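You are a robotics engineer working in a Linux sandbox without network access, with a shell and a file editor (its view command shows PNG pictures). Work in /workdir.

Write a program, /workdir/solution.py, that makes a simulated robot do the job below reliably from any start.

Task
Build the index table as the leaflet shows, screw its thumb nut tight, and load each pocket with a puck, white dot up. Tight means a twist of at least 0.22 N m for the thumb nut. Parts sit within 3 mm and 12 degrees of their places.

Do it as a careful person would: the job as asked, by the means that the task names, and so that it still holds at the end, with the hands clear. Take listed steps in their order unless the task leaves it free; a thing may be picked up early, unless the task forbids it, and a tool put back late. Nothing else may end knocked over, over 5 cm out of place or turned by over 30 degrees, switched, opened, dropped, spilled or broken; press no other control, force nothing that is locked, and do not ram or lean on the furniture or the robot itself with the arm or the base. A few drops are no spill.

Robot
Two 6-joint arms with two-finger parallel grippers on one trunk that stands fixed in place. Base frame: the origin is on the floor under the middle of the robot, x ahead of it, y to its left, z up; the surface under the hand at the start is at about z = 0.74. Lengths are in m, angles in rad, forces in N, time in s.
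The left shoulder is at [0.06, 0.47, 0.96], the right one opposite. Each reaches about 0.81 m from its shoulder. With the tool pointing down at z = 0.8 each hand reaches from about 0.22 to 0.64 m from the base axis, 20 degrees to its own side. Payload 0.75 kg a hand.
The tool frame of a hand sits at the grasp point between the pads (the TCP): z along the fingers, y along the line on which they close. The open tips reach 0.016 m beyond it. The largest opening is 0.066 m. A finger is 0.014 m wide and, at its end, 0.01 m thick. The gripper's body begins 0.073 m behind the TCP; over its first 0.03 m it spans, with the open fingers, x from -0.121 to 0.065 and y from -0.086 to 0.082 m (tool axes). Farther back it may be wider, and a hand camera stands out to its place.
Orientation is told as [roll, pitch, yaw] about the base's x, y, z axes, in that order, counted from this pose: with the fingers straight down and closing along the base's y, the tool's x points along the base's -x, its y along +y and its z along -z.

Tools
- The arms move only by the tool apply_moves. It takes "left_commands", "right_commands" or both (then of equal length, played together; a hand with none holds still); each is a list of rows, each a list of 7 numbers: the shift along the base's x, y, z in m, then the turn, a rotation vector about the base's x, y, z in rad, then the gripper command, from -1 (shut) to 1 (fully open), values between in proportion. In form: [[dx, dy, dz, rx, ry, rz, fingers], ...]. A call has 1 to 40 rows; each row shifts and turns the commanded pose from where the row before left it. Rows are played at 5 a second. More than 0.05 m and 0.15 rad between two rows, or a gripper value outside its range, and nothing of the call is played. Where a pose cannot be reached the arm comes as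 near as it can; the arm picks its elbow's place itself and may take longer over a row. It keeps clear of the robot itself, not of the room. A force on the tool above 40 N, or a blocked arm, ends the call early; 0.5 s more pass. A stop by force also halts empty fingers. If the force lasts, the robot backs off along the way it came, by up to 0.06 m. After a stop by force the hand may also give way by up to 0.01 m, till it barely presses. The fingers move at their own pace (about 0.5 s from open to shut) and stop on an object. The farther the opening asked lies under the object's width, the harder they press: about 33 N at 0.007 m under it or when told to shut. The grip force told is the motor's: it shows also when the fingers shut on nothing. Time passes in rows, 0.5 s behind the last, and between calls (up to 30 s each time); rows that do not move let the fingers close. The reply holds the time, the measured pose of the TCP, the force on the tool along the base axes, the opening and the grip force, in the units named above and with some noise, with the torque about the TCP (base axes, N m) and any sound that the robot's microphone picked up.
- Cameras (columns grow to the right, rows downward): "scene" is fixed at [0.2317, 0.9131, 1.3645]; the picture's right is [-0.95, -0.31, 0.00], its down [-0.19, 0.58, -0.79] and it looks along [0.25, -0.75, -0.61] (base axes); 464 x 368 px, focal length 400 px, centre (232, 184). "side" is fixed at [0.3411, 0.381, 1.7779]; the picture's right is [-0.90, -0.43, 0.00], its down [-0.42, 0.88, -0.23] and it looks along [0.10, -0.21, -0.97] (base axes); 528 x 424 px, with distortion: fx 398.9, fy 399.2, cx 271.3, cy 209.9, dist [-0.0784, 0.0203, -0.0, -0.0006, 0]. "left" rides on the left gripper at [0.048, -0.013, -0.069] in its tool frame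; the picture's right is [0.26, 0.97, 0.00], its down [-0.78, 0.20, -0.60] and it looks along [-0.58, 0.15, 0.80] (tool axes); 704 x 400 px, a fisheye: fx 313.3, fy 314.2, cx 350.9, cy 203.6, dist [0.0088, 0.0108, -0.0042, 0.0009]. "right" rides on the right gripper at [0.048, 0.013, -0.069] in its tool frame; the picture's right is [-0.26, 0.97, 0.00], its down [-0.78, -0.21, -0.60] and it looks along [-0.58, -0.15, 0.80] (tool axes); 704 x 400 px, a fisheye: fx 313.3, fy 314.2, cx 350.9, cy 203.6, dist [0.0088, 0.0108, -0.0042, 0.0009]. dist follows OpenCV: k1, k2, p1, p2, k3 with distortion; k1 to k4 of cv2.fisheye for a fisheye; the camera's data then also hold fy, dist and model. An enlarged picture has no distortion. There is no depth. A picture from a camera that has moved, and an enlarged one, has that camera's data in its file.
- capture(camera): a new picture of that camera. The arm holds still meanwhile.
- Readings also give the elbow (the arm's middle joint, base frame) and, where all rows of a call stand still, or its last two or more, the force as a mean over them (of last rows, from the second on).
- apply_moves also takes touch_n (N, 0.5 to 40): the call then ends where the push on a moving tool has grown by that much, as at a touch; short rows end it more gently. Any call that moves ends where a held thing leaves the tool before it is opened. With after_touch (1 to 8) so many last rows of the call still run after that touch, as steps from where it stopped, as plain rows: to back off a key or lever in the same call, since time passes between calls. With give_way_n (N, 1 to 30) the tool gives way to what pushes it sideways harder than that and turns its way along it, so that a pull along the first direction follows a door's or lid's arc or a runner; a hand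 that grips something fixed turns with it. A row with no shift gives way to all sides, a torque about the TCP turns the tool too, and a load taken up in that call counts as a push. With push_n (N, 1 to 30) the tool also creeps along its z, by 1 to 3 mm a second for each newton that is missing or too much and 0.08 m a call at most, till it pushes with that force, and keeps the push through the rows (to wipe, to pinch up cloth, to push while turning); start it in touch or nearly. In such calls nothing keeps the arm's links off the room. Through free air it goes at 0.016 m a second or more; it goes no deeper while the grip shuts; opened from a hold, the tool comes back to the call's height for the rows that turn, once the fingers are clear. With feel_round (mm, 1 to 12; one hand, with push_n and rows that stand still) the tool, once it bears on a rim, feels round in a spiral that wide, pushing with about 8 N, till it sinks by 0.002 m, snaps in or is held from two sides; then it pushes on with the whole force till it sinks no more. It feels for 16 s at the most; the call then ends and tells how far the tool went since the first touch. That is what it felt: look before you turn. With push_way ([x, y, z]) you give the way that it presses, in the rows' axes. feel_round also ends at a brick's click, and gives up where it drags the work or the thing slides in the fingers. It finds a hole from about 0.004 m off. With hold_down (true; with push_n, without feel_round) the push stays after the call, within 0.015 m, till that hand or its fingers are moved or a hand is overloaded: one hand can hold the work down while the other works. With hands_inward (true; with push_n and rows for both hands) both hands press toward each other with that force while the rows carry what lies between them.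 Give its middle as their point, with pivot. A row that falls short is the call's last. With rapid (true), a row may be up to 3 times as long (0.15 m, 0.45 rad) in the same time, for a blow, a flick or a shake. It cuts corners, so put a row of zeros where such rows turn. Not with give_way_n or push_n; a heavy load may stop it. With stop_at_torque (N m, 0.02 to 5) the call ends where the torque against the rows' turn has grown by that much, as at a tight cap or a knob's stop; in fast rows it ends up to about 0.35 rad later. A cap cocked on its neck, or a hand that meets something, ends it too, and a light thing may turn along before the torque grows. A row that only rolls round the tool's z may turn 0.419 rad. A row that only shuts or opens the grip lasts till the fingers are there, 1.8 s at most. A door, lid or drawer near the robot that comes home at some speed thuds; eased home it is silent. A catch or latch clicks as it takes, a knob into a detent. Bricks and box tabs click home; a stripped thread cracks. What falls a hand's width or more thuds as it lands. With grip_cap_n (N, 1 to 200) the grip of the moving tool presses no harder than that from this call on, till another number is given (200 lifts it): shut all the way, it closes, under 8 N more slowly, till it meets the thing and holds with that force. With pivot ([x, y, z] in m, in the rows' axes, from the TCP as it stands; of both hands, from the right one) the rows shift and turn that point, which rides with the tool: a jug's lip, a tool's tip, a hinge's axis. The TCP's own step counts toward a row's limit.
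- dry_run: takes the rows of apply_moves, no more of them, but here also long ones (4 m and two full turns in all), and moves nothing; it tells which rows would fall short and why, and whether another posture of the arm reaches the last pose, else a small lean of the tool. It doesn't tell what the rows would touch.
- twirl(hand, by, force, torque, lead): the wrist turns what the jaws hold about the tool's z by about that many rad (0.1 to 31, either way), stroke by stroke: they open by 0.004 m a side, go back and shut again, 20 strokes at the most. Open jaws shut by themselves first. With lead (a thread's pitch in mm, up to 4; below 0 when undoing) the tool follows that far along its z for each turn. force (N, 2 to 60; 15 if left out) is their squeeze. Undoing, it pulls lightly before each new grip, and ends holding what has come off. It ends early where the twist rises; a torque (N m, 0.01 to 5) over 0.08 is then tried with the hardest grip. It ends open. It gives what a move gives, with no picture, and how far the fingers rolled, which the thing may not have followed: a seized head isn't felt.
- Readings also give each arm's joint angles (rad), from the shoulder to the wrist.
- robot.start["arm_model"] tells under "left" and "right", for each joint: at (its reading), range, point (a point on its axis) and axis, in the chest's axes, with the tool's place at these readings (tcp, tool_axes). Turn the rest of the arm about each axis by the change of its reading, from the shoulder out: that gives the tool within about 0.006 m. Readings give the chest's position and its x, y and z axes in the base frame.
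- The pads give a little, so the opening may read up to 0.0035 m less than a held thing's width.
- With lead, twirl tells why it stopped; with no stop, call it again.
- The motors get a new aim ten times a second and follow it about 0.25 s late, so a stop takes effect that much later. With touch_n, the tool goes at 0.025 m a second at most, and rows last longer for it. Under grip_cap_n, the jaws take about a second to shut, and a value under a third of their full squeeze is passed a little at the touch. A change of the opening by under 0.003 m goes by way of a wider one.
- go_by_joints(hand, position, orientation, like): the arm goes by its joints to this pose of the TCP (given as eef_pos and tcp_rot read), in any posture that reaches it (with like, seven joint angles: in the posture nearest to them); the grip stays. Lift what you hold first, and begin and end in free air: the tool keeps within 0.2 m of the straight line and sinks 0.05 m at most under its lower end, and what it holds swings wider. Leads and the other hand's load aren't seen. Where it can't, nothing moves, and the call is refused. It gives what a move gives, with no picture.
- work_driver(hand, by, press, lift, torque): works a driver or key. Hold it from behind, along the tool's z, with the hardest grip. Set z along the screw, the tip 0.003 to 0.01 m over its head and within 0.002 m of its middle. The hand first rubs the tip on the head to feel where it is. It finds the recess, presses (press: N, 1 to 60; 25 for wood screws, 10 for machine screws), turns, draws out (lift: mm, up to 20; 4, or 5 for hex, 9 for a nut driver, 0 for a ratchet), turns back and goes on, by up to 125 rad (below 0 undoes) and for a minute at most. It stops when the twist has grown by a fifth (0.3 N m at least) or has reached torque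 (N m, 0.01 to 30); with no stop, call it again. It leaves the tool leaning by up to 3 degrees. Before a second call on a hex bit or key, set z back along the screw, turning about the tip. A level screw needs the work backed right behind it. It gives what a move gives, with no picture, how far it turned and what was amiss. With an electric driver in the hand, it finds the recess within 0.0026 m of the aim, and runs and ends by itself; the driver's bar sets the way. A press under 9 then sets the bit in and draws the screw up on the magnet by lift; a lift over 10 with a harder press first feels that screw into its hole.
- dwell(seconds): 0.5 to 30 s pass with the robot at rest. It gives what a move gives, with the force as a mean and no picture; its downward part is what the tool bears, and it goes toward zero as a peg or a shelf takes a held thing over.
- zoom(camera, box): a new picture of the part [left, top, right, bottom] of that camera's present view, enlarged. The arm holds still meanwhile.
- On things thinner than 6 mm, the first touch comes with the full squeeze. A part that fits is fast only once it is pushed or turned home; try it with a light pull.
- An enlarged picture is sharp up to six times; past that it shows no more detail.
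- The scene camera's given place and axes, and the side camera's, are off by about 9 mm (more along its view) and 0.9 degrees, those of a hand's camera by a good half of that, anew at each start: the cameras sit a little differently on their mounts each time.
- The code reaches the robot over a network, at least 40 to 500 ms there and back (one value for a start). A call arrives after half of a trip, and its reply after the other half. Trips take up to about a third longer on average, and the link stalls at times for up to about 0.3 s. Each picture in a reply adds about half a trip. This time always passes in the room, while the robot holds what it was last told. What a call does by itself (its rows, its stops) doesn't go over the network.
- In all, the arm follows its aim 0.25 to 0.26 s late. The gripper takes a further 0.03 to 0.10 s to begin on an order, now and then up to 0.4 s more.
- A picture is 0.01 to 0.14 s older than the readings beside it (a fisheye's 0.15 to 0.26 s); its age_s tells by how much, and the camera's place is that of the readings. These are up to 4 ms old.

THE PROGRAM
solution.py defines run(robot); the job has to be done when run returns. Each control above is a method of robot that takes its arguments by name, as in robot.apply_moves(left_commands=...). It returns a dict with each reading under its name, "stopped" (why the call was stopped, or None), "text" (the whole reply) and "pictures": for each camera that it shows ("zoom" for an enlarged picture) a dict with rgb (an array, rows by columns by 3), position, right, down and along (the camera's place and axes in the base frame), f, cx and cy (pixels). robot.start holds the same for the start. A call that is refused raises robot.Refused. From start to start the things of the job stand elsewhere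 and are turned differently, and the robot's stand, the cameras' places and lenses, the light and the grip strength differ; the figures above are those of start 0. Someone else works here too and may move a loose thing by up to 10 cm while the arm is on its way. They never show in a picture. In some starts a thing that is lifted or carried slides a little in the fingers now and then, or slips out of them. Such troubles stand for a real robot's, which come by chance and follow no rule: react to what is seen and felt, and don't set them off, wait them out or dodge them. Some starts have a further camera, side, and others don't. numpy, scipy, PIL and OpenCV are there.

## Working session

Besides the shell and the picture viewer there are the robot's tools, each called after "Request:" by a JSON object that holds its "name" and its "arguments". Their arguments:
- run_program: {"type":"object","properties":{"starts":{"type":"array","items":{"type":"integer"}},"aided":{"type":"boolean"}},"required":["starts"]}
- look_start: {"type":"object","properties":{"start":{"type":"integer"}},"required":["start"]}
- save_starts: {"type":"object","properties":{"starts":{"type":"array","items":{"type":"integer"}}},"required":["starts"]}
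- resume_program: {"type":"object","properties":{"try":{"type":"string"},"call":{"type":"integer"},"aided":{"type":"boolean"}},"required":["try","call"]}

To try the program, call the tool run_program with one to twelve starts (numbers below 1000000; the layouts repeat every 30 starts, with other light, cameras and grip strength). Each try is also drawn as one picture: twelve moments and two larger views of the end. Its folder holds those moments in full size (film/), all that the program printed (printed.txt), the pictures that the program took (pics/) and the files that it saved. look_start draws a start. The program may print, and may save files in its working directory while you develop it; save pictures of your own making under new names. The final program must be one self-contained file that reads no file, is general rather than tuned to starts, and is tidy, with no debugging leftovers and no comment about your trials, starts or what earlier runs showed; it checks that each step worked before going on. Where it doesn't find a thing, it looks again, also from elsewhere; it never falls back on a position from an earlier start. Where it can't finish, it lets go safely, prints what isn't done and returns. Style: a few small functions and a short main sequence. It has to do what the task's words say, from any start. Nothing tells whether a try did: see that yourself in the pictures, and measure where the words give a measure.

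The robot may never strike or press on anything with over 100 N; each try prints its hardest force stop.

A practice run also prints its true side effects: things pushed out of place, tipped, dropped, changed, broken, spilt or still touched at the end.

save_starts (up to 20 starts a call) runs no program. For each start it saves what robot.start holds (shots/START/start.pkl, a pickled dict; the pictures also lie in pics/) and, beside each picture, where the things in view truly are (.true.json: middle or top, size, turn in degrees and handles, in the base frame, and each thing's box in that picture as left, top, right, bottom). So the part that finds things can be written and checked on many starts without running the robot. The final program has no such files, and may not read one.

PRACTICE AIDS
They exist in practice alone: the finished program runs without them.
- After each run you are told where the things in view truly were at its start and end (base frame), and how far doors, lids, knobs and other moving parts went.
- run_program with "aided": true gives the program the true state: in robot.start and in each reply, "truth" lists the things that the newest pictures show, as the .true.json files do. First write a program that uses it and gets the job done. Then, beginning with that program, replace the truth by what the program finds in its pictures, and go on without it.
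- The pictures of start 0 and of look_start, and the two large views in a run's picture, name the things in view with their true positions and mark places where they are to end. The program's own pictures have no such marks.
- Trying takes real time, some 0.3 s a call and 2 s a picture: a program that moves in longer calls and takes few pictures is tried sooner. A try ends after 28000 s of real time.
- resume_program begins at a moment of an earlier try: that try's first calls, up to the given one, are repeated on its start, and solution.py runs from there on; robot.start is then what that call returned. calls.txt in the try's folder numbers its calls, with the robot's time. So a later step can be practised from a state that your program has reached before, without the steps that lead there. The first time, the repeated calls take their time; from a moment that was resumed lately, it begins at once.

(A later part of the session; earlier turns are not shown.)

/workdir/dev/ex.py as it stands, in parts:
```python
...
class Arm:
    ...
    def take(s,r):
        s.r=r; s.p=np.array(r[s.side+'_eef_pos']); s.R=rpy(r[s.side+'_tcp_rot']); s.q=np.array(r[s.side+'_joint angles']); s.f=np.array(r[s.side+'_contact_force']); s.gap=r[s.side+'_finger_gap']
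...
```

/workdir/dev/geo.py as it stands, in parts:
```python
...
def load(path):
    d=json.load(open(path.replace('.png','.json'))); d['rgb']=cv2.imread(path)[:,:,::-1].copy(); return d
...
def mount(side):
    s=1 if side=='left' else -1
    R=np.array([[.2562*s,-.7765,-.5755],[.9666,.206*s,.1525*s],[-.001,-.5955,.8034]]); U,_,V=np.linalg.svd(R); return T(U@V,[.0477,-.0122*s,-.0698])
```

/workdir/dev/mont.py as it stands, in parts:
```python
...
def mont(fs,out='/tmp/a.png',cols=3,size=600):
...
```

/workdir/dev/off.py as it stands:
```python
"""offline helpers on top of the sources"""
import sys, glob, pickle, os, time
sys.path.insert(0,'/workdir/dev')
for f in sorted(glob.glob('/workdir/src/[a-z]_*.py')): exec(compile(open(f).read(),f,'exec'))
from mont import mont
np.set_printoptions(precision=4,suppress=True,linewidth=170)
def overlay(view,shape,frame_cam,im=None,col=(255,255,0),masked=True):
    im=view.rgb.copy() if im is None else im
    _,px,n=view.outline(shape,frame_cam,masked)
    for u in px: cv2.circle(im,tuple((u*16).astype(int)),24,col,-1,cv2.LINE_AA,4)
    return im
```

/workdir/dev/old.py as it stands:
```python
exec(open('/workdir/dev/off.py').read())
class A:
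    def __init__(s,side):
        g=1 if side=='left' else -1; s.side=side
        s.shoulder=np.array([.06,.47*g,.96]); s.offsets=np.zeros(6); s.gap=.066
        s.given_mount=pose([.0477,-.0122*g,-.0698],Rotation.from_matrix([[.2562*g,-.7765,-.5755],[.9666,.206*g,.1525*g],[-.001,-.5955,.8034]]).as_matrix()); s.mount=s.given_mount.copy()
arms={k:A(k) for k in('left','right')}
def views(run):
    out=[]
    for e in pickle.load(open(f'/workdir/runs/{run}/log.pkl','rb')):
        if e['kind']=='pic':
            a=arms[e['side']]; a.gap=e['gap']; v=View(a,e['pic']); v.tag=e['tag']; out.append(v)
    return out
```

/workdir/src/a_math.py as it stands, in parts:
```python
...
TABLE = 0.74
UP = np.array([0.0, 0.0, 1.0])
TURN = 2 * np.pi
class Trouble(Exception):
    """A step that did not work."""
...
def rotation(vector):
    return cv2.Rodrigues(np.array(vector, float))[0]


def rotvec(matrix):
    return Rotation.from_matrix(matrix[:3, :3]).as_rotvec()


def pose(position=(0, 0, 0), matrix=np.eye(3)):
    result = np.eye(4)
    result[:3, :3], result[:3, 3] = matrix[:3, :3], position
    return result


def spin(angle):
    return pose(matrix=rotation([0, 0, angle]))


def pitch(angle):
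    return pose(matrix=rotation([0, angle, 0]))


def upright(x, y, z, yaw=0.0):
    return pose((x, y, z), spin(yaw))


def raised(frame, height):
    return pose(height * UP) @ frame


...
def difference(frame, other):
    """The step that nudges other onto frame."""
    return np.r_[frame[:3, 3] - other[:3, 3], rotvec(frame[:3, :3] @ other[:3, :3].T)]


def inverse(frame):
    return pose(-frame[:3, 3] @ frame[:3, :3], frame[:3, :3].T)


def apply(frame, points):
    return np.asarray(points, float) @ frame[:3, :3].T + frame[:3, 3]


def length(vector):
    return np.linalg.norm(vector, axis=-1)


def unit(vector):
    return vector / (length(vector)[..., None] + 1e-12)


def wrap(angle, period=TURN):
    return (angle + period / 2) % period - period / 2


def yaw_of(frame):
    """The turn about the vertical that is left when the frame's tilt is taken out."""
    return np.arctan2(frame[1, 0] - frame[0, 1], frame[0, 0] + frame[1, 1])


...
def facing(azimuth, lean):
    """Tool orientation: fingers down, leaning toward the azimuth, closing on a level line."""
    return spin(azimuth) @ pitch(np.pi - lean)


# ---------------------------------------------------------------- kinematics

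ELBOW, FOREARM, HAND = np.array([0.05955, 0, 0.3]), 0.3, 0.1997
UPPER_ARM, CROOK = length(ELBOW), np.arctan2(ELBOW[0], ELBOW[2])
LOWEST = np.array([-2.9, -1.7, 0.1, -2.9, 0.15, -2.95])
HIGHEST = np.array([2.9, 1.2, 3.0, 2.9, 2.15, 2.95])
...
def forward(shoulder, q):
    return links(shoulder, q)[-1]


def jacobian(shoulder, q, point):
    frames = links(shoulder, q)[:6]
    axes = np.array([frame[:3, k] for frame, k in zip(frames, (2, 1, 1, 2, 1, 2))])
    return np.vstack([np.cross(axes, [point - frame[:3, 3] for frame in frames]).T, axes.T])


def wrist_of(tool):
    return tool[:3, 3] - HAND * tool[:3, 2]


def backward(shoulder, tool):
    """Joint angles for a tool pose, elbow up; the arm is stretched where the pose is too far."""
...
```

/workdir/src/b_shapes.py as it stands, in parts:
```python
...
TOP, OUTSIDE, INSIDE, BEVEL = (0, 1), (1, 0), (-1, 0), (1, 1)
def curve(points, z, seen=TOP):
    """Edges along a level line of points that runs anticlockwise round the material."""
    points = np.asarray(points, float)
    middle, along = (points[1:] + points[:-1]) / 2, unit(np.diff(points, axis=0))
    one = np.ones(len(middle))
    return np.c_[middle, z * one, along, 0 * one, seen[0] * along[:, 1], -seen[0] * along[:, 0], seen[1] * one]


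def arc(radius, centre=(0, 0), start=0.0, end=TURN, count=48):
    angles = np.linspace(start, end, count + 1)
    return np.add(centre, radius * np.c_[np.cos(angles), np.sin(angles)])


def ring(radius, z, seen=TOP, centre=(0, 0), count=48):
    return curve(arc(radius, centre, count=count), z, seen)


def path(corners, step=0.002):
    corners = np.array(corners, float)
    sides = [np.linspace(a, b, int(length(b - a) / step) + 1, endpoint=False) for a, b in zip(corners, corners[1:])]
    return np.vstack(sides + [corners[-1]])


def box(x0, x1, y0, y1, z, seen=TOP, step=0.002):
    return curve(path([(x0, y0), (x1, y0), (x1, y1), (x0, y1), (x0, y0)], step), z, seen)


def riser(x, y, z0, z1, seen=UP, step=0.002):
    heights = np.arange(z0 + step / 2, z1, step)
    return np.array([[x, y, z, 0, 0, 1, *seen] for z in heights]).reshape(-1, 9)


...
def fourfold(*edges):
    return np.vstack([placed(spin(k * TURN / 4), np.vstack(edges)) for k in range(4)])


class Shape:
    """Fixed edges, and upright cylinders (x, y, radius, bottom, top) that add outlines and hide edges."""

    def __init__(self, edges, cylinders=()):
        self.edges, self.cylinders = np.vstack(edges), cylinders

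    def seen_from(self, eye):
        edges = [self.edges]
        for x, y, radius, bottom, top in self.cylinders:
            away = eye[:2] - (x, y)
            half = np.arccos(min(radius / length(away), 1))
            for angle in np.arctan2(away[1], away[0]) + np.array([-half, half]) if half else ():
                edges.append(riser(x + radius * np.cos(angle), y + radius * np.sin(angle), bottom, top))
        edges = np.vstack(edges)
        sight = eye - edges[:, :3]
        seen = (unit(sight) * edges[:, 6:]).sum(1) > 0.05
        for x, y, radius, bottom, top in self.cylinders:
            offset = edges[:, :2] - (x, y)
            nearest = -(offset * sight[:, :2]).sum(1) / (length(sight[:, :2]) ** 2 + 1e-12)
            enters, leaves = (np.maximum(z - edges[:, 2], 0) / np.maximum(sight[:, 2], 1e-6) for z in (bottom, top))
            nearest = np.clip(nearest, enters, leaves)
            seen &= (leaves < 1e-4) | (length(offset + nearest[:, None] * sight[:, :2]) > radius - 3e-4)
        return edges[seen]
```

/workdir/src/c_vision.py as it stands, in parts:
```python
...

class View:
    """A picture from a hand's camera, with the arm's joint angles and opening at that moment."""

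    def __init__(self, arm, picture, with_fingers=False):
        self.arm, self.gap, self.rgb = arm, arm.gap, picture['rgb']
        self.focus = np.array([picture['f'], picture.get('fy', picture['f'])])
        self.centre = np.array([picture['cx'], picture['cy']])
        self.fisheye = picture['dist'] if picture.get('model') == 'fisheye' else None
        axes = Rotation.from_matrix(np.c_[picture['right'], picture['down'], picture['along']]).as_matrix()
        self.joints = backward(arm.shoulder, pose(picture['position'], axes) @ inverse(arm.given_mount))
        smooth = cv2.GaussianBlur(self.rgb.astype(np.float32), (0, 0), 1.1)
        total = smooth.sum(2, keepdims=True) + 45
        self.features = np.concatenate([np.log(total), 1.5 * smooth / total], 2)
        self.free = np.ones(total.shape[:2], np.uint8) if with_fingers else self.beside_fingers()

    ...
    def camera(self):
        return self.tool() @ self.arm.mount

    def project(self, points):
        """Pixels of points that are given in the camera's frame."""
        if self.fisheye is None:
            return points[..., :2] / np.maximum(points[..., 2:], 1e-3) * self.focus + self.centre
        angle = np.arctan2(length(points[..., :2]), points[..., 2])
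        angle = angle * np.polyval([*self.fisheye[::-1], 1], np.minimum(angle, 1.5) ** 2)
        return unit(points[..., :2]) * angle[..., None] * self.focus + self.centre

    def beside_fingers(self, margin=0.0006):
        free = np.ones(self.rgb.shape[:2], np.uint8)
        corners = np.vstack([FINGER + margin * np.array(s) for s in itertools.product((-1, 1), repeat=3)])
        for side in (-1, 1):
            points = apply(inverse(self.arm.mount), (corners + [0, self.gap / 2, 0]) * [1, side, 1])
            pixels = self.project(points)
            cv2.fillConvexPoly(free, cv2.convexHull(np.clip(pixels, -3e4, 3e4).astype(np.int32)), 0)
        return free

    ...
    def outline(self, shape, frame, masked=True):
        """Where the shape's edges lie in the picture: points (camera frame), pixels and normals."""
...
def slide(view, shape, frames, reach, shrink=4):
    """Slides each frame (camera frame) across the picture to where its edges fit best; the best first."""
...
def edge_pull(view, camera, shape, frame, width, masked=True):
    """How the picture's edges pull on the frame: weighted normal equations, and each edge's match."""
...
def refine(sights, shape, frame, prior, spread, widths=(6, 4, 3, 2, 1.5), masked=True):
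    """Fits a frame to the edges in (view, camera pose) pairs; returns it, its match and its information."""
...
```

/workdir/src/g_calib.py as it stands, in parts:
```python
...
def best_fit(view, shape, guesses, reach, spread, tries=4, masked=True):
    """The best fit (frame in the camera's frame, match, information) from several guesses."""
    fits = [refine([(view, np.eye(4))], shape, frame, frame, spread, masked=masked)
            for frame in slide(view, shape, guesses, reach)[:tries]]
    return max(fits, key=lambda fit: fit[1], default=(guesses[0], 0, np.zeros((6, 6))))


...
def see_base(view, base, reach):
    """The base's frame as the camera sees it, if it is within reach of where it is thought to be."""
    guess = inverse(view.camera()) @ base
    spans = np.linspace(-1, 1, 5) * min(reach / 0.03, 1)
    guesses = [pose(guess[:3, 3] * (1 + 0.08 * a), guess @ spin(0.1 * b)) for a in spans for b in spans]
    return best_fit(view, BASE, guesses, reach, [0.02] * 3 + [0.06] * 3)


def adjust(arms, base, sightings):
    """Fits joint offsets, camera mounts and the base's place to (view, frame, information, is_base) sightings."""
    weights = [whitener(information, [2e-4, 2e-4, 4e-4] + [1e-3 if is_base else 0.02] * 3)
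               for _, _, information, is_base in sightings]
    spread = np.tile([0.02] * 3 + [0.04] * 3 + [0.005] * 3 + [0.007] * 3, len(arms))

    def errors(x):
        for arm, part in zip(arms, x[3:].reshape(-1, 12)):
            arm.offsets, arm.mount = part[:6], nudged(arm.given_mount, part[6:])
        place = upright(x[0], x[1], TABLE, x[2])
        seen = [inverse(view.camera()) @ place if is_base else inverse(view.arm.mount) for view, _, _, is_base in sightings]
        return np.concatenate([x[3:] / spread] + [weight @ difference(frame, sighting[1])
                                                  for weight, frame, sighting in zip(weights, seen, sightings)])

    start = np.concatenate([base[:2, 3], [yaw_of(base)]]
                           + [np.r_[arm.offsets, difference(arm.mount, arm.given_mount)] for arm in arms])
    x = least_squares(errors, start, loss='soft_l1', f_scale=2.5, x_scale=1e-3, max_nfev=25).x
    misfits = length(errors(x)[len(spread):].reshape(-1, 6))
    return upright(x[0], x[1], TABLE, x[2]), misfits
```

View /tmp/a.png

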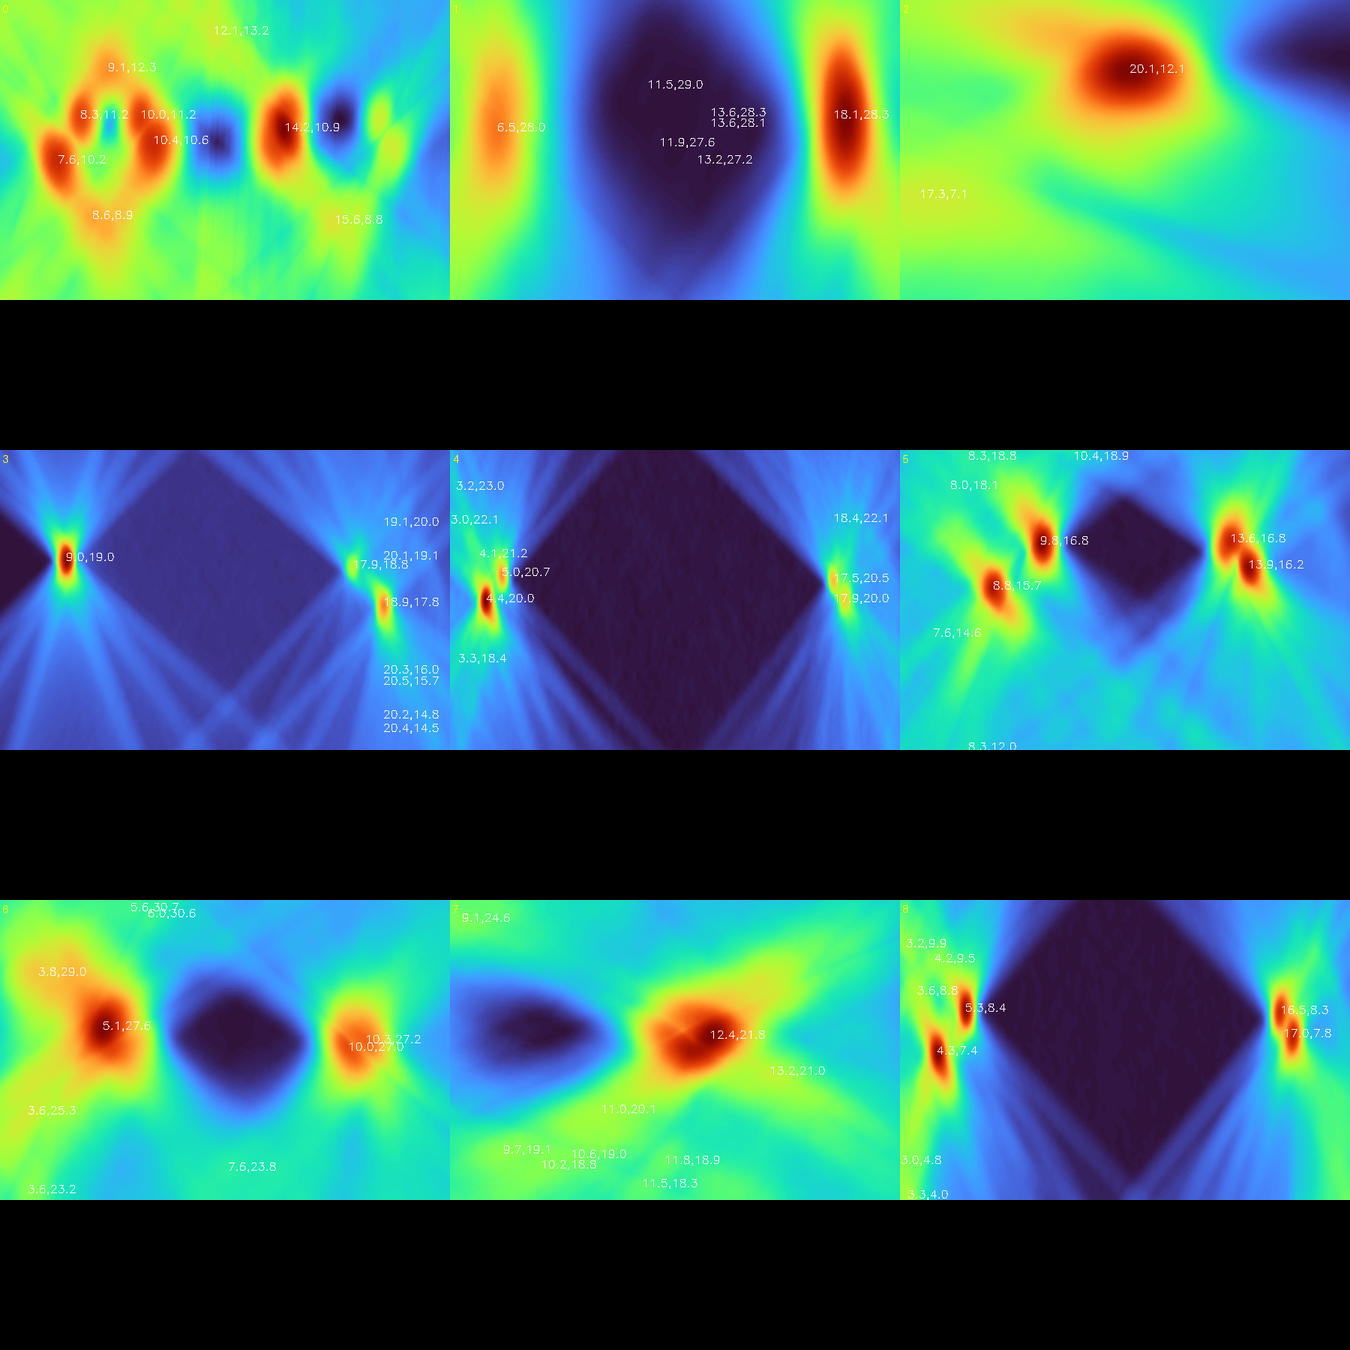

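```bash
cd /workdir; cat > dev/pfit.py <<'E'
def pfit(views,frames,make,par,rounds=3,spread=(.01,.01,.0005,.002,.002,.1),widths=(4,3,2),step=2e-4):
    par=dict(par)
    def score(p): 
        sh=make(**p); return np.mean([edge_pull(v,v.camera(),sh,f,2.0)[2].mean() for v,f in zip(views,frames)])
    pri=list(frames)
    for r in range(rounds):
        frames=[refine([(v,v.camera())],make(**par),f,g,spread,widths)[0] for v,f,g in zip(views,frames,pri)]
        for k in par:
            c=par[k]+step*np.arange(-5,6)/(r+1); s=[score({**par,k:x}) for x in c]; par[k]=c[np.argmax(s)]
        print(round(score(par),3),{k:round(float(v)*1e3,2) for k,v in par.items()})
    print([(difference(f,g)*1e3).round(1) for f,g in zip(frames,pri)])
    return frames,par
E
cat > /tmp/t5.py <<'E'
exec(open('/workdir/dev/old.py').read()); exec(open('/workdir/dev/pfit.py').read())
base,cal,fr=pickle.load(open('/tmp/cal2.pkl','rb'))
for k,a in arms.items(): a.offsets,a.mount=cal[k]
W=views('005_start0'); out=pickle.load(open('/tmp/parts.pkl','rb')); ims=[]
def crank(R,H,hr,hx,er,ex,ah,pr,ph,hub,hh,d,fl,aw):
    a=np.arccos((R*R+hx*hx-hr*hr)/(2*R*hx)); b=np.arcsin(R*np.sin(a)/hr)
    body=arc(R,start=a,end=TURN-a); hollow=arc(hr,(hx,0),np.pi+b,np.pi-b,16); end=np.vstack([path([(.024,-aw),(ex,-er)])[:-1],arc(er,(ex,0),-1.57,1.57,12),path([(ex,er),(.024,aw)])[1:]])
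    c=np.arccos(fl/d)
    return Shape([curve(body,H),curve(body,0,OUTSIDE),curve(hollow,H),curve(end,ah),ring(pr,ph,centre=(ex,0),count=14),ring(hub,hh),curve(arc(d,start=c,end=TURN-c,count=16),hh),curve(path([(fl,-.003),(fl,.003)],.001),hh)],[(0,0,hub,H,hh),(0,0,R-.004,0,H)])
vs=[W[i] for i,f in out['crank']]; fs=[]
for v,(i,f) in zip(vs,out['crank']):
    f=v.camera()@f; fs.append(upright(*f[:2,3],TABLE,yaw_of(f)))
p0=dict(R=.0255,H=.014,hr=.036,hx=.05,er=.007,ex=.0353,ah=.005,pr=.0027,ph=.0135,hub=.01,hh=.028,d=.0052,fl=.0032,aw=.008)
fs=[v.camera()@slide(v,crank(**p0),[inverse(v.camera())@f],.004)[0] for v,f in zip(vs,fs)]; fs=[upright(*f[:2,3],TABLE,yaw_of(f)) for f in fs]
fs,p=pfit(vs,fs,crank,p0,4); ims+=[overlay(v,crank(**p),inverse(v.camera())@f) for v,f in zip(vs,fs)]
def cross(R,H,w,hr,hx,hub,hh,sq):
    slot=[path([(R,-w),(.015,-w)]),path([(.015,w),(R,w)])]; a=np.pi/4-np.arccos((R*R+hx*hx-hr*hr)/(2*R*hx)); b=np.arcsin(R*np.sin(np.pi/4-a)/hr)
    tips=[arc(R,start=w/R,end=a,count=3),arc(R,start=-a,end=-w/R,count=3)]
    hollow=arc(hr,(hx*.7071,hx*.7071),-3*np.pi/4+b,-3*np.pi/4-b,20)
    return Shape([fourfold(*[curve(l,H) for l in slot+tips+[hollow]],curve(hollow,0,OUTSIDE)),ring(hub,hh),box(-sq,sq,-sq,sq,hh)],[(0,0,hub,H,hh)])
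p0=dict(R=.0354,H=.008,w=.0032,hr=.0266,hx=.05,hub=.0125,hh=.022,sq=.00627)
vs=[W[i] for i,f in out['cross']]; fs=[v.camera()@slide(v,cross(**p0),[f],.008)[0] for v,(i,f) in zip(vs,out['cross'])]; fs=[upright(*f[:2,3],TABLE,yaw_of(f)) for f in fs]; print([f[:2,3] for f in fs])
fs,p=pfit(vs,fs,cross,p0,4); ims+=[overlay(v,cross(**p),inverse(v.camera())@f) for v,f in zip(vs,fs)]
def spindle(sq,z0,z1,cr,c0,c1,tr,top,sr,sz,bz,bx,by):
    return Shape([fourfold(riser(sq,sq,z0,z1,(1,1,1)),riser(sq,sq,z0,z1,(-1,1,0)),curve(path([(sq,-sq),(sq,sq)]),z1,BEVEL)),ring(cr,c1),ring(tr-.001,top,count=16),ring(sr,sz),ring(sr,bz,OUTSIDE),box(-.0675-bx,bx-.0675,-by,by,bz,step=.004)],[(0,0,tr,z1+.003,top),(0,0,cr,c0,c1),(0,0,sr,bz,sz),(0,0,sq,z0,z1)])
p0=dict(sq=.006,z0=.036,z1=.1,cr=.0105,c0=.032,c1=.036,tr=.004,top=.119,sr=.014,sz=.028,bz=.007,bx=.1,by=.035)
vs=W[30:33]; g=upright(.649+.0095,-.161,TABLE,np.radians(-74))
fs=[v.camera()@slide(v,spindle(**p0),[inverse(v.camera())@g],.008)[0] for v in vs]; fs=[upright(*f[:2,3],TABLE,yaw_of(f)) for f in fs]; print([f[:2,3] for f in fs])
fs,p=pfit(vs,fs,spindle,p0,4,step=4e-4); ims+=[overlay(v,spindle(**p),inverse(v.camera())@f) for v,f in zip(vs,fs)]
mont(ims,'/tmp/a.png',3,560)
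E
python3 /tmp/t5.py | cut -c1-270
```

```text
0.725 {'R': 25.7, 'H': 14.4, 'hr': 36.2, 'hx': 50.0, 'er': 8.0, 'ex': 35.5, 'ah': 5.0, 'pr': 2.9, 'ph': 13.9, 'hub': 10.2, 'hh': 27.8, 'd': 5.2, 'fl': 3.2, 'aw': 9.0}
0.788 {'R': 25.9, 'H': 14.3, 'hr': 36.1, 'hx': 50.0, 'er': 7.6, 'ex': 35.5, 'ah': 5.3, 'pr': 2.8, 'ph': 13.4, 'hub': 10.2, 'hh': 27.8, 'd': 5.2, 'fl': 3.3, 'aw': 9.1}
0.81 {'R': 25.97, 'H': 14.17, 'hr': 36.1, 'hx': 50.0, 'er': 7.6, 'ex': 35.57, 'ah': 5.43, 'pr': 2.93, 'ph': 13.4, 'hub': 10.2, 'hh': 27.73, 'd': 5.2, 'fl': 3.23, 'aw': 9.17}
0.818 {'R': 25.97, 'H': 14.12, 'hr': 36.1, 'hx': 50.0, 'er': 7.55, 'ex': 35.62, 'ah': 5.48, 'pr': 2.93, 'ph': 13.45, 'hub': 10.25, 'hh': 27.68, 'd': 5.2, 'fl': 3.23, 'aw': 9.17}
[array([-0.2, -0.1,  0. ,  0.4, -0.3, 12.4]), array([ 1.1,  0.4, -0.3,  0.2, -0.7, -0.7]), array([-0.2,  0.1,  0.3,  0.3, -0.2,  4.9])]
[array([0.4953, 0.0089]), array([0.4909, 0.0032]), array([0.4908, 0.0032])]
0.812 {'R': 35.6, 'H': 8.0, 'w': 3.2, 'hr': 26.6, 'hx': 50.2, 'hub': 12.7, 'hh': 22.0, 'sq': 6.27}
0.84 {'R': 35.7, 'H': 8.0, 'w': 3.2, 'hr': 26.6, 'hx': 50.2, 'hub': 12.7, 'hh': 21.9, 'sq': 6.27}
0.844 {'R': 35.7, 'H': 7.93, 'w': 3.2, 'hr': 26.6, 'hx': 50.2, 'hub': 12.63, 'hh': 21.83, 'sq': 6.34}
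0.845 {'R': 35.75, 'H': 7.93, 'w': 3.2, 'hr': 26.6, 'hx': 50.25, 'hub': 12.63, 'hh': 21.73, 'sq': 6.34}
[array([ 0.7,  0.9,  1.3,  1.1, -0.7, 11.7]), array([ 1.1,  1.4, -0.3, -0.4,  0.1,  0.1]), array([ 0.2,  1.2, -0.4, -0.1, -0.1,  0.7])]
[array([ 0.6575, -0.1613]), array([ 0.6578, -0.1612]), array([ 0.6585, -0.161 ])]
0.678 {'sq': 6.0, 'z0': 34.8, 'z1': 99.6, 'cr': 10.5, 'c0': 32.8, 'c1': 36.4, 'tr': 3.6, 'top': 119.0, 'sr': 13.6, 'sz': 26.8, 'bz': 7.0, 'bx': 99.6, 'by': 35.0}
0.678 {'sq': 6.0, 'z0': 34.8, 'z1': 99.6, 'cr': 10.5, 'c0': 32.8, 'c1': 36.4, 'tr': 3.6, 'top': 118.8, 'sr': 13.6, 'sz': 26.8, 'bz': 7.0, 'bx': 99.6, 'by': 35.0}
0.678 {'sq': 6.0, 'z0': 34.67, 'z1': 99.47, 'cr': 10.5, 'c0': 32.67, 'c1': 36.4, 'tr': 3.73, 'top': 118.93, 'sr': 13.6, 'sz': 26.93, 'bz': 7.0, 'bx': 99.6, 'by': 35.0}
0.679 {'sq': 6.0, 'z0': 34.67, 'z1': 99.57, 'cr': 10.5, 'c0': 32.67, 'c1': 36.4, 'tr': 3.63, 'top': 118.83, 'sr': 13.6, 'sz': 26.93, 'bz': 7.0, 'bx': 99.6, 'by': 35.0}
[array([-0.1, -0.1,  0. , -0. ,  0.1, -4.2]), array([-0.6, -0.5,  0.2, -0.3, -0.2,  2.3]), array([-0.3,  0.3, -0.1,  0.6,  0.5, -3.5])]
```

View /tmp/a.png

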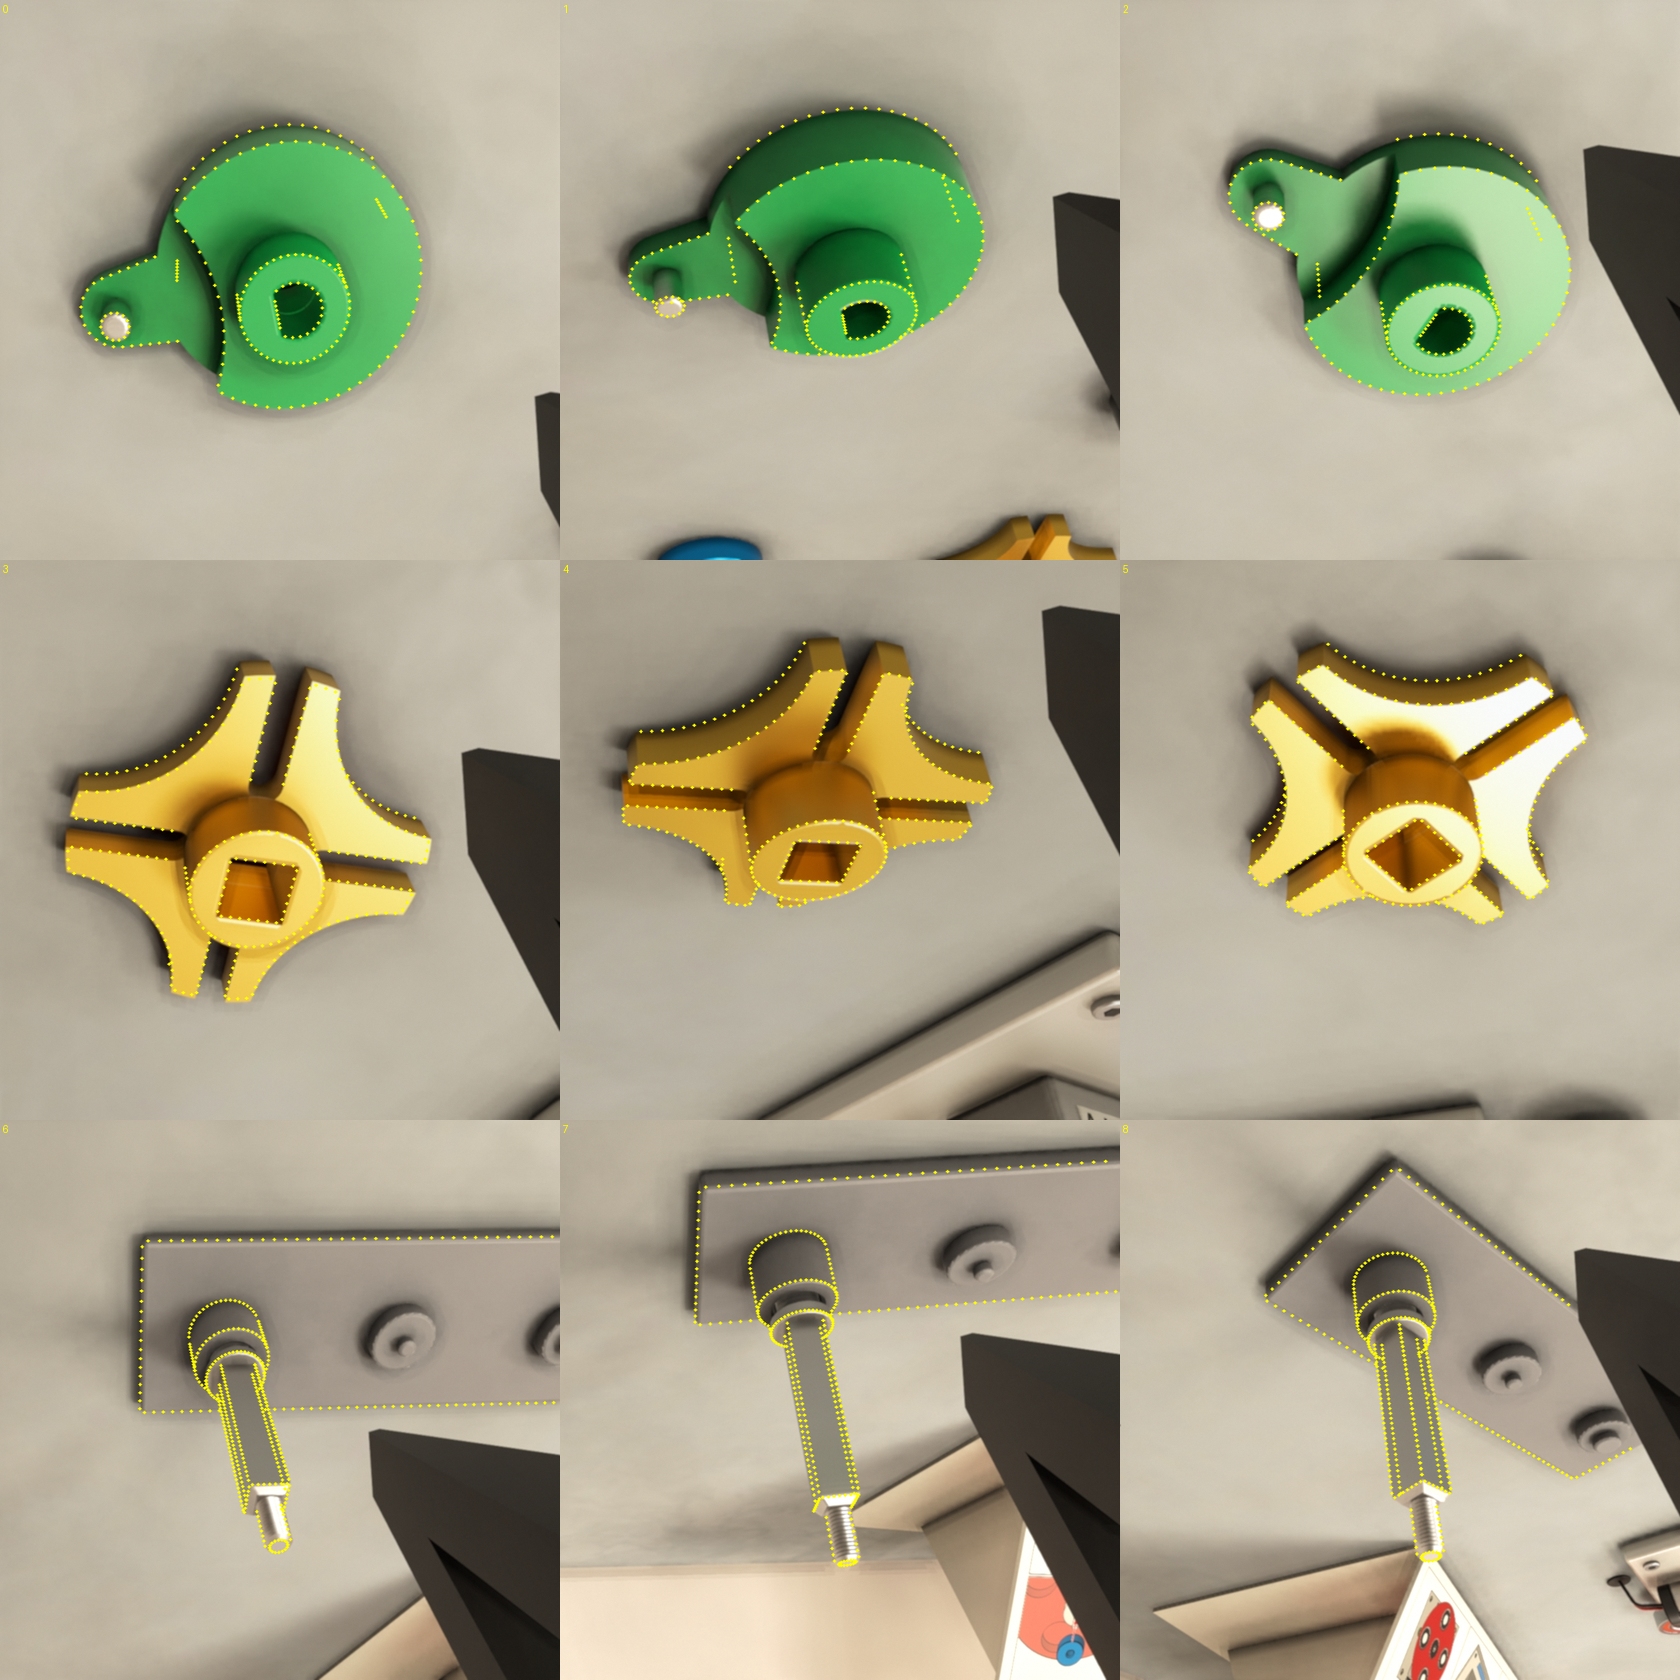

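```bash
cd /workdir; python3 - <<'E'
s=open('src/b_shapes.py').read()
s=s.replace('''    """Fixed edges, and upright cylinders (x, y, radius, bottom, top) that add outlines and hide edges."""

    def __init__(self, edges, cylinders=()):
        self.edges, self.cylinders = np.vstack(edges), cylinders
''','''    """Fixed edges and upright cylinders (x, y, radius, bottom, top); cores hide edges but have no outline."""

    def __init__(self, edges, cylinders=(), cores=()):
        self.edges, self.cylinders, self.solids = np.vstack(edges), cylinders, [*cylinders, *cores]
''')
s=s.replace('''        for x, y, radius, bottom, top in self.cylinders:
            offset''','''        for x, y, radius, bottom, top in self.solids:
            offset''')
s=s.replace('''def box(x0''','''def rings(*profile):
    """Rings for (radius, z) or (radius, z, seen) in millimetres."""
    return np.vstack([ring(r / 1000, z / 1000, *seen, count=int(np.clip(3 * r, 20, 72))) for r, z, *seen in profile])


def box(x0''')
open('src/b_shapes.py','w').write(s)
s=open('src/a_math.py').read()
s=s.replace('''    return spin(azimuth) @ pitch(np.pi - lean)
''','''    return spin(azimuth) @ pitch(np.pi - lean)


def swung(swing, azimuth):
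    """Tool orientation: fingers down at that azimuth, then turned by a level rotation vector."""
    return pose(matrix=rotation(swing)) @ facing(azimuth, 0)
''')
open('src/a_math.py','w').write(s)
E
cat > src/d_models.py <<'E'

# ---------------------------------------------------------------- the things of the job
# The base's frame lies on the table under the housing, with x toward the motor's shaft.
# A part's frame lies in the middle of its underside.

SCREWS = [(x, y) for x in (-0.063, 0.093) for y in (-0.058, 0.073)]
MARKS = Shape([box(-0.03, 0.06, -0.065, -0.047, 0.012, step=0.003),
               *[ring(0.00215, 0.0147, centre=screw, count=16) for screw in SCREWS]])
BASE = Shape([MARKS.edges, box(-0.075, 0.105, -0.07, 0.085, 0.0115, step=0.008), rings((17.8, 35.5), (23.5, 36.2))],
             [(0, 0, 0.0237, 0.012, 0.035)])
POCKET = 0.0557 * np.sqrt([0.5, 0.5])


def finger_shape(gap):
    lines = [((-0.0018, 0, 0.0151), (0.008, 0, 0.0151)), ((-0.0018, 0, 0.0151), (-0.0145, 0.0035, -0.02)),
             ((0.008, 0.002, 0.0151), (0.0121, 0.0107, -0.005))]
    edges = []
    for line, side in itertools.product(lines, (-1, 1)):
        a, b = np.add(line, [0, gap / 2, 0]) * [1, side, 1]
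        edges += [[*point, *unit(b - a), 0, 0, -1] for point in np.linspace(a, b, 22)[1:-1]]
    return Shape(edges)


def crank_shape():
    body = arc(0.0259, start=0.77, end=TURN - 0.77)
    hollow = arc(0.0361, (0.05, 0), np.pi + 0.52, np.pi - 0.52, 16)
    arm = np.vstack([path([(0.024, -0.0091), (0.0355, -0.0075)])[:-1], arc(0.0075, (0.0355, 0), -1.57, 1.57, 12),
                     path([(0.0355, 0.0075), (0.024, 0.0091)])[1:]])
    hole = np.vstack([arc(0.0052, start=0.9, end=TURN - 0.9, count=16), path([(0.0032, -0.003), (0.0032, 0.003)], 0.001)])
    return Shape([curve(body, 0.014), curve(body, 0.0003, OUTSIDE), curve(hollow, 0.014), curve(arm, 0.0053),
                  ring(0.0029, 0.0133, centre=(0.0355, 0), count=14), rings((10.2, 27.5)), curve(hole, 0.0275)],
                 [(0, 0, 0.0102, 0.014, 0.0275)], [(-0.004, 0, 0.018, 0, 0.014)])


def cross_shape():
    slot = [path([(0.0355, -0.0032), (0.015, -0.0032)]), path([(0.015, 0.0032), (0.0355, 0.0032)])]
    tips = [arc(0.0356, start=a, end=a + 0.155, count=3) for a in (0.09, -0.245)]
    hollow = arc(0.0266, (0.0354, 0.0354), -1.6, -3.11, 20)
    quarter = [curve(line, 0.008) for line in (*slot, *tips, hollow)] + [curve(hollow, 0.0003, OUTSIDE)]
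    return Shape([fourfold(*quarter), rings((12.6, 21.8)), box(-0.0063, 0.0063, -0.0063, 0.0063, 0.0218)],
                 [(0, 0, 0.0126, 0.008, 0.0218)])


def spindle_shape():
    corner = [riser(0.006, 0.006, 0.028, 0.0915, seen, 0.003) for seen in ((1, 0, 0), (0, 1, 0))]
    shoulder = curve(path([(0.006, -0.006), (0.006, 0.006)]), 0.0915, BEVEL)
    return Shape([fourfold(*corner, shoulder), rings((10.5, 28), (10.5, 24.3, OUTSIDE), (2.8, 111), (7.5, 1, OUTSIDE))],
                 [(0, 0, 0.0038, 0.095, 0.11), (0, 0, 0.0105, 0.024, 0.028), (0, 0, 0.0075, 0.001, 0.024)],
                 [(0, 0, 0.006, 0.028, 0.0915)])


SHAPES = dict(
    bearing=Shape([rings((14.2, 10.8), (10.2, 10.7), (8.3, 11), (7.6, 10), (17.5, 10.3, BEVEL), (17.5, 0.6, OUTSIDE))],
                  [(0, 0, 0.0175, 0, 0.0103)]),
    spindle=spindle_shape(), crank=crank_shape(), cross=cross_shape(),
    sleeve=Shape([rings((9.8, 16), (8.8, 15), (13.5, 16), (14, 15.5, BEVEL), (14, 0.5, OUTSIDE))], [(0, 0, 0.014, 0, 0.0155)]),
    disc=Shape([rings((83.5, 12), (83.5, 0.3, OUTSIDE), (18.1, 28)), fourfold(ring(0.02, 0.012, centre=POCKET, count=32)),
                box(-0.0063, 0.0063, -0.0063, 0.0063, 0.028)], [(0, 0, 0.018, 0.012, 0.028)]),
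    washer=Shape([rings((5.3, 8), (4.3, 7), (16.5, 8), (17, 7.5, BEVEL), (17, 0.5, OUTSIDE))], [(0, 0, 0.017, 0, 0.0075)]),
    nut=Shape([rings((4.35, 19.3), (5, 20), (17.6, 19.8), (17.5, 0.5, OUTSIDE))], [(0, 0, 0.0178, 0, 0.0195)]),
    puck=Shape([rings((9, 19.1), (18, 19), (19, 18, BEVEL), (19, 1, OUTSIDE))], [(0, 0, 0.019, 0, 0.018)]))
BOARD = Shape([box(-0.167, 0.032, -0.035, 0.035, 0.007, step=0.004), rings((13.6, 27), (13.6, 7, OUTSIDE))],
              [(0, 0, 0.0136, 0.007, 0.027)])

E
cat > src/e_arm.py <<'E'

# ---------------------------------------------------------------- the arms

OPEN = 0.066
STIFFNESS = np.array([40, 100, 110, 30, 55, 11])


class Arm:
    """One arm, moved in true poses: its calibration and the give and friction of its joints are allowed for."""

    def __init__(self, robot, side):
        sign = 1 if side == 'left' else -1
        axes = [[0.2562 * sign, -0.7765, -0.5755], [0.9666, 0.206 * sign, 0.1525 * sign], [-0.001, -0.5955, 0.8034]]
        self.robot, self.side, self.sign = robot, side, sign
        self.shoulder = np.array([0.06, 0.47 * sign, 0.96])
        self.given_mount = pose([0.0477, -0.0122 * sign, -0.0698], Rotation.from_matrix(axes).as_matrix())
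        self.mount, self.offsets = self.given_mount, np.zeros(6)
        self.way, self.trim, self.opening = np.zeros(6), np.zeros(6), OPEN
        self.lens = robot.start['pictures'][side]
        self.read(robot.start)
        self.aim = self.joints + self.lag(self.joints)

    def read(self, reply):
        axes = Rotation.from_euler('xyz', reply[self.side + '_tcp_rot']).as_matrix() @ np.diag([-1, 1, -1])
        self.joints = backward(self.shoulder, pose(reply[self.side + '_eef_pos'], axes))
        self.gap, self.reply = reply[self.side + '_finger_gap'], reply

    def tool(self):
        return forward(self.shoulder, self.joints + self.offsets)

    def bearing_to(self, point):
        return np.arctan2(point[1] - self.shoulder[1], point[0] - self.shoulder[0])

    def reaches(self, tool, limit=0.588):
        if length(wrist_of(tool) - self.shoulder) > limit:
            return False
        q = backward(self.shoulder, tool)
        return (q > LOWEST).all() and (q < HIGHEST).all()

    def lag(self, q):
        """How far the command must lie ahead of each joint, against weight and friction."""
        reach = UPPER_ARM * np.sin(q[1] + CROOK) + FOREARM * np.sin(q[1] + q[2]) - 0.26
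        weight = np.array([0, -0.0105 - 0.048 * reach, -0.011, 0, 0, 0])
        friction = np.array([0.004, 0.007 + 0.022 * reach, 0.006, 0.002, 0.002, 0.0045])
        return weight + friction * self.way + self.trim

    def play(self, aims, **options):
        """Sends joint aims as rows."""
        rows, last = [], self.aim
        for aim in aims:
            step = difference(forward(self.shoulder, aim), forward(self.shoulder, last))
            count = int(max(length(step[:3]) / 0.047, length(step[3:]) / 0.14)) + 1
            tools = [forward(self.shoulder, q) for q in np.linspace(last, aim, count + 1)]
            rows += [[*difference(b, a).tolist(), 2 * self.opening / OPEN - 1] for a, b in zip(tools, tools[1:])]
            last = aim
        self.aim = last
        for first in range(0, len(rows), 40):
            self.read(self.robot.apply_moves(**{self.side + '_commands': rows[first:first + 40]}, **options))
            if self.reply['stopped']:
                raise Trouble(f"the {self.side} arm was stopped: {self.reply['stopped']}")

    def drive(self, goals, touching=False, extra=0):
        """Moves through joint angles. In free air, what the lag model missed so far is allowed for."""
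        if not touching:
            self.trim += self.aim - self.joints - self.lag(self.joints)
        aims, last = [], self.joints
        for q in goals:
            self.way = np.clip(self.way + (q - last) / 0.001 * (abs(q - last) > 0.0005), -1, 1)
            aims.append(q + self.lag(q) + extra)
            last = q
        self.play(aims)

    def line(self, start, end, pace=0.03):
        """Tool poses on a straight line, with a gentle start and end."""
        ends = []
        for tool in (start, end):
            waist = self.bearing_to(wrist_of(tool))
            azimuth = waist + wrap(yaw_of(tool @ pitch(np.pi)) - waist)
            ends.append(np.r_[tool[:3, 3], rotvec(tool @ inverse(facing(azimuth, 0))), azimuth])
        step = ends[1] - ends[0]
        times = np.linspace(0, np.pi, int(max(length(step[:3]) / pace, length(step[3:]) / 0.085)) + 2)[1:]
        return [pose(v[:3], swung(v[3:6], v[6])) for v in ends[0] + np.outer(0.5 - 0.5 * np.cos(times), step)]

    def route(self, corners, pace=0.03):
        corners = [self.tool(), *corners]
        return [tool for a, b in zip(corners, corners[1:]) for tool in self.line(a, b, pace)]

    def move(self, *corners, pace=0.03, touching=False):
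        self.drive([backward(self.shoulder, tool) - self.offsets for tool in self.route(corners, pace)], touching)

    def correction(self, goal, spot, slack):
        """Joint steps toward the goal. Big joints that are within their slack stay, and the wrist makes up for them."""
        step = backward(self.shoulder, goal) - self.offsets - self.joints
        step[:3] *= abs(step[:3]) > slack
        tool = forward(self.shoulder, self.joints + self.offsets + step)
        weights = np.array([1, 1, 0.05, 0.03, 0.03, 0.05])
        slopes = jacobian(self.shoulder, self.joints + self.offsets + step, apply(tool, spot))[:, 3:]
        left = difference(goal @ pose(spot), tool @ pose(spot))
        step[3:] += np.linalg.lstsq(slopes * weights[:, None], left * weights, rcond=None)[0]
        return step

    def settle(self, goal, spot=(0, 0, 0.012), across=0.0004, height=0.0015):
        """Corrects the pose until a spot of the tool is in its place; returns what is left."""
        for attempt in range(12):
            error = difference(goal @ pose(spot), self.tool() @ pose(spot))
            if length(error[:2]) < across and abs(error[2]) < height and length(error[3:]) < 0.012 + 0.001 * attempt:
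                break
            slack = np.array([0.003, 0.003, 0.004]) + 0.0002 * attempt
            if abs(error[2]) > height:
                slack[1:] = 0.001, 0.003
            self.drive([self.joints + self.correction(goal, spot, slack)])
        return error

    def grip(self, opening, **options):
        self.opening = opening
        self.play([self.aim] * 2, **options)

    def picture(self, take, **options):
        """A view taken while the arm is at rest."""
        for _ in range(4):
            view = View(self, take(), **options)
            moved = length(difference(view.tool(), self.tool())[:3])
            self.joints = view.joints
            if moved < 0.0004:
                break
        return view

    def capture(self):
        return self.picture(lambda: self.robot.capture(camera=self.side)['pictures'][self.side])

    def zoom(self, point, radius, **options):
        """An enlarged view of a ball round a point."""
        seen = apply(inverse(self.tool() @ self.mount), point)
        half = np.clip(self.lens['f'] * np.arctan(radius / length(seen)), 60, 200)
        middle = np.clip(project(self.lens, seen), half, np.array(self.lens['rgb'].shape[1::-1]) - half)
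        region = [int(v) for v in (*(middle - half), *(middle + half))]
        return self.picture(lambda: self.robot.zoom(camera=self.side, box=region)['pictures']['zoom'], **options)

    def view_pose(self, point, distance, sway=(0, 0), turn=0.0):
        """A pose that points at a point from a distance, leaning outward only as far as the reach asks."""
        bearing = self.bearing_to(point)
        for outward in sorted(np.arange(-0.6, 1.3, 0.03), key=abs):
            swing = apply(spin(bearing), [sway[1], -sway[0] - outward, 0])
            tool = pose(point, swung(swing, bearing + turn)) @ pose(-distance * UP)
            if self.reaches(tool, 0.575) and self.reaches(raised(tool, 0.03)):
                return tool
        return None

E
python3 - <<'E'
s=open('/workdir/src/c_vision.py').read()
a=s.index("    def project(self"); b=s.index("    def beside_fingers")
s=s[:a]+'''    def project(self, points):
        return project(self.lens, points)

'''+s[b:]
s=s.replace('''class View:''','''def project(lens, points):
    """Pixels of points that are given in the camera's frame."""
    if lens.get('model') == 'fisheye':
        angle = np.arctan2(length(points[..., :2]), points[..., 2])
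        angle = angle * np.polyval([*lens['dist'][::-1], 1], np.minimum(angle, 1.5) ** 2)
        flat = unit(points[..., :2]) * angle[..., None]
    else:
        flat = points[..., :2] / np.maximum(points[..., 2:], 1e-3)
    return flat * [lens['f'], lens.get('fy', lens['f'])] + [lens['cx'], lens['cy']]


class View:''')
s=s.replace("self.arm, self.gap, self.rgb = arm, arm.gap, picture['rgb']","self.arm, self.gap, self.lens, self.rgb = arm, arm.gap, picture, picture['rgb']")
s=s.replace("        self.fisheye = picture['dist'] if picture.get('model') == 'fisheye' else None\n","")
open('/workdir/src/c_vision.py','w').write(s)
s=open('/workdir/src/g_calib.py').read()
s=s.replace('''    return best_fit(view, BASE, guesses, reach, [0.02] * 3 + [0.06] * 3)
''','''    spread = [0.02] * 3 + [0.06] * 3
    frame, match, _ = best_fit(view, BASE, guesses, reach, spread)
    frame, marks_match, information = refine([(view, np.eye(4))], MARKS, frame, frame, spread, (3, 2, 1.5, 1))
    return frame, min(match, marks_match), information
''')
s=s.replace("[1e-3 if is_base else 0.02]","[0.002 if is_base else 0.02]")
open('/workdir/src/g_calib.py','w').write(s)
E
cat > dev/hook.py <<'E'
"""development wrapper: logs calls and views"""
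import glob, pickle, sys, time
for f in sorted(glob.glob('/workdir/src/[a-z]_*.py')): exec(compile(open(f).read(),f,'exec'))
np.set_printoptions(precision=4,suppress=True,linewidth=170)
LOG=[]; CALLS=[0]; TRUTH={}
class Spy:
    def __init__(s,robot): s.r=robot; s.start=robot.start; s.Refused=robot.Refused; s.time=0
    def __getattr__(s,name):
        f=getattr(s.r,name)
        def call(**k):
            r=f(**k); CALLS[0]+=1; s.time=r.get('time_s',s.time); s.last=r
            if 'truth' in r: s.truth=r['truth']
            return r
        return call
_picture=Arm.picture
def picture(self,take,**o):
    n=CALLS[0]; v=_picture(self,take,**o)
    if CALLS[0]-n>1: print('   retake',CALLS[0]-n)
    v.call=CALLS[0]
    LOG.append(dict(call=CALLS[0],side=self.side,gap=self.gap,offsets=self.offsets.copy(),mount=self.mount.copy(),who=[sys._getframe(k).f_code.co_name for k in (2,3)],tag=TAG[0],lens={k:x for k,x in v.lens.items() if k!='rgb'},png=cv2.imencode('.png',v.rgb)[1]))
    return v
TAG=['']
Arm.picture=picture
def dump(extra=None): pickle.dump((LOG,extra),open('log.pkl','wb'))
E
cat > solution.py <<'E'
exec(open('/workdir/dev/hook.py').read())
def run(robot):
    robot=Spy(robot); L,R=Arm(robot,'left'),Arm(robot,'right')
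    try:
        def park(a): a.move(raised(a.tool(),max(0,1.03-a.tool()[2,3])),pose((.3,.55*a.sign,1.08),facing(0,0)))
        park(R)
        for a,pts in ((L,[(.3,.1),(.52,.1),(.55,.42),(.33,.42)]),(R,[(.3,-.2),(.52,-.25),(.52,.0)])):
            for i,p in enumerate(pts):
                t=a.view_pose(np.r_[p,TABLE],.26); t=a.view_pose(np.r_[p,TABLE],.26,turn=-a.bearing_to(p)); a.move(t)
                TAG[0]='survey'; a.capture()
                if i==1: TAG[0]='fingers'; a.zoom(apply(a.tool(),[0,0,.005]),.06,with_fingers=True)
            if a is L:
                rng=np.random.default_rng(0)
                for k in range(5):
                    p=np.array([rng.uniform(.35,.55),rng.uniform(.1,.4),.93]); g=pose(p,facing(a.bearing_to(p)+rng.uniform(-.5,.5),rng.uniform(0,.3)))
                    if not a.reaches(raised(g,.04)): continue
                    a.move(raised(g,.04),g); e0=difference(g,a.tool()); n=CALLS[0]; e=a.settle(g); print('first',(e0*1e3).round(1),CALLS[0]-n,(e*1e3).round(1),(a.trim*1e3).round(1))
                    for j in range(3):
                        g=raised(g,-.006); a.move(g); e0=difference(g,a.tool()); n=CALLS[0]; e=a.settle(g,height=.003); print('  down',(e0*1e3).round(1),CALLS[0]-n,(e*1e3).round(1))
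            park(a)
    finally: dump()
E
```

```text
(no output)
```

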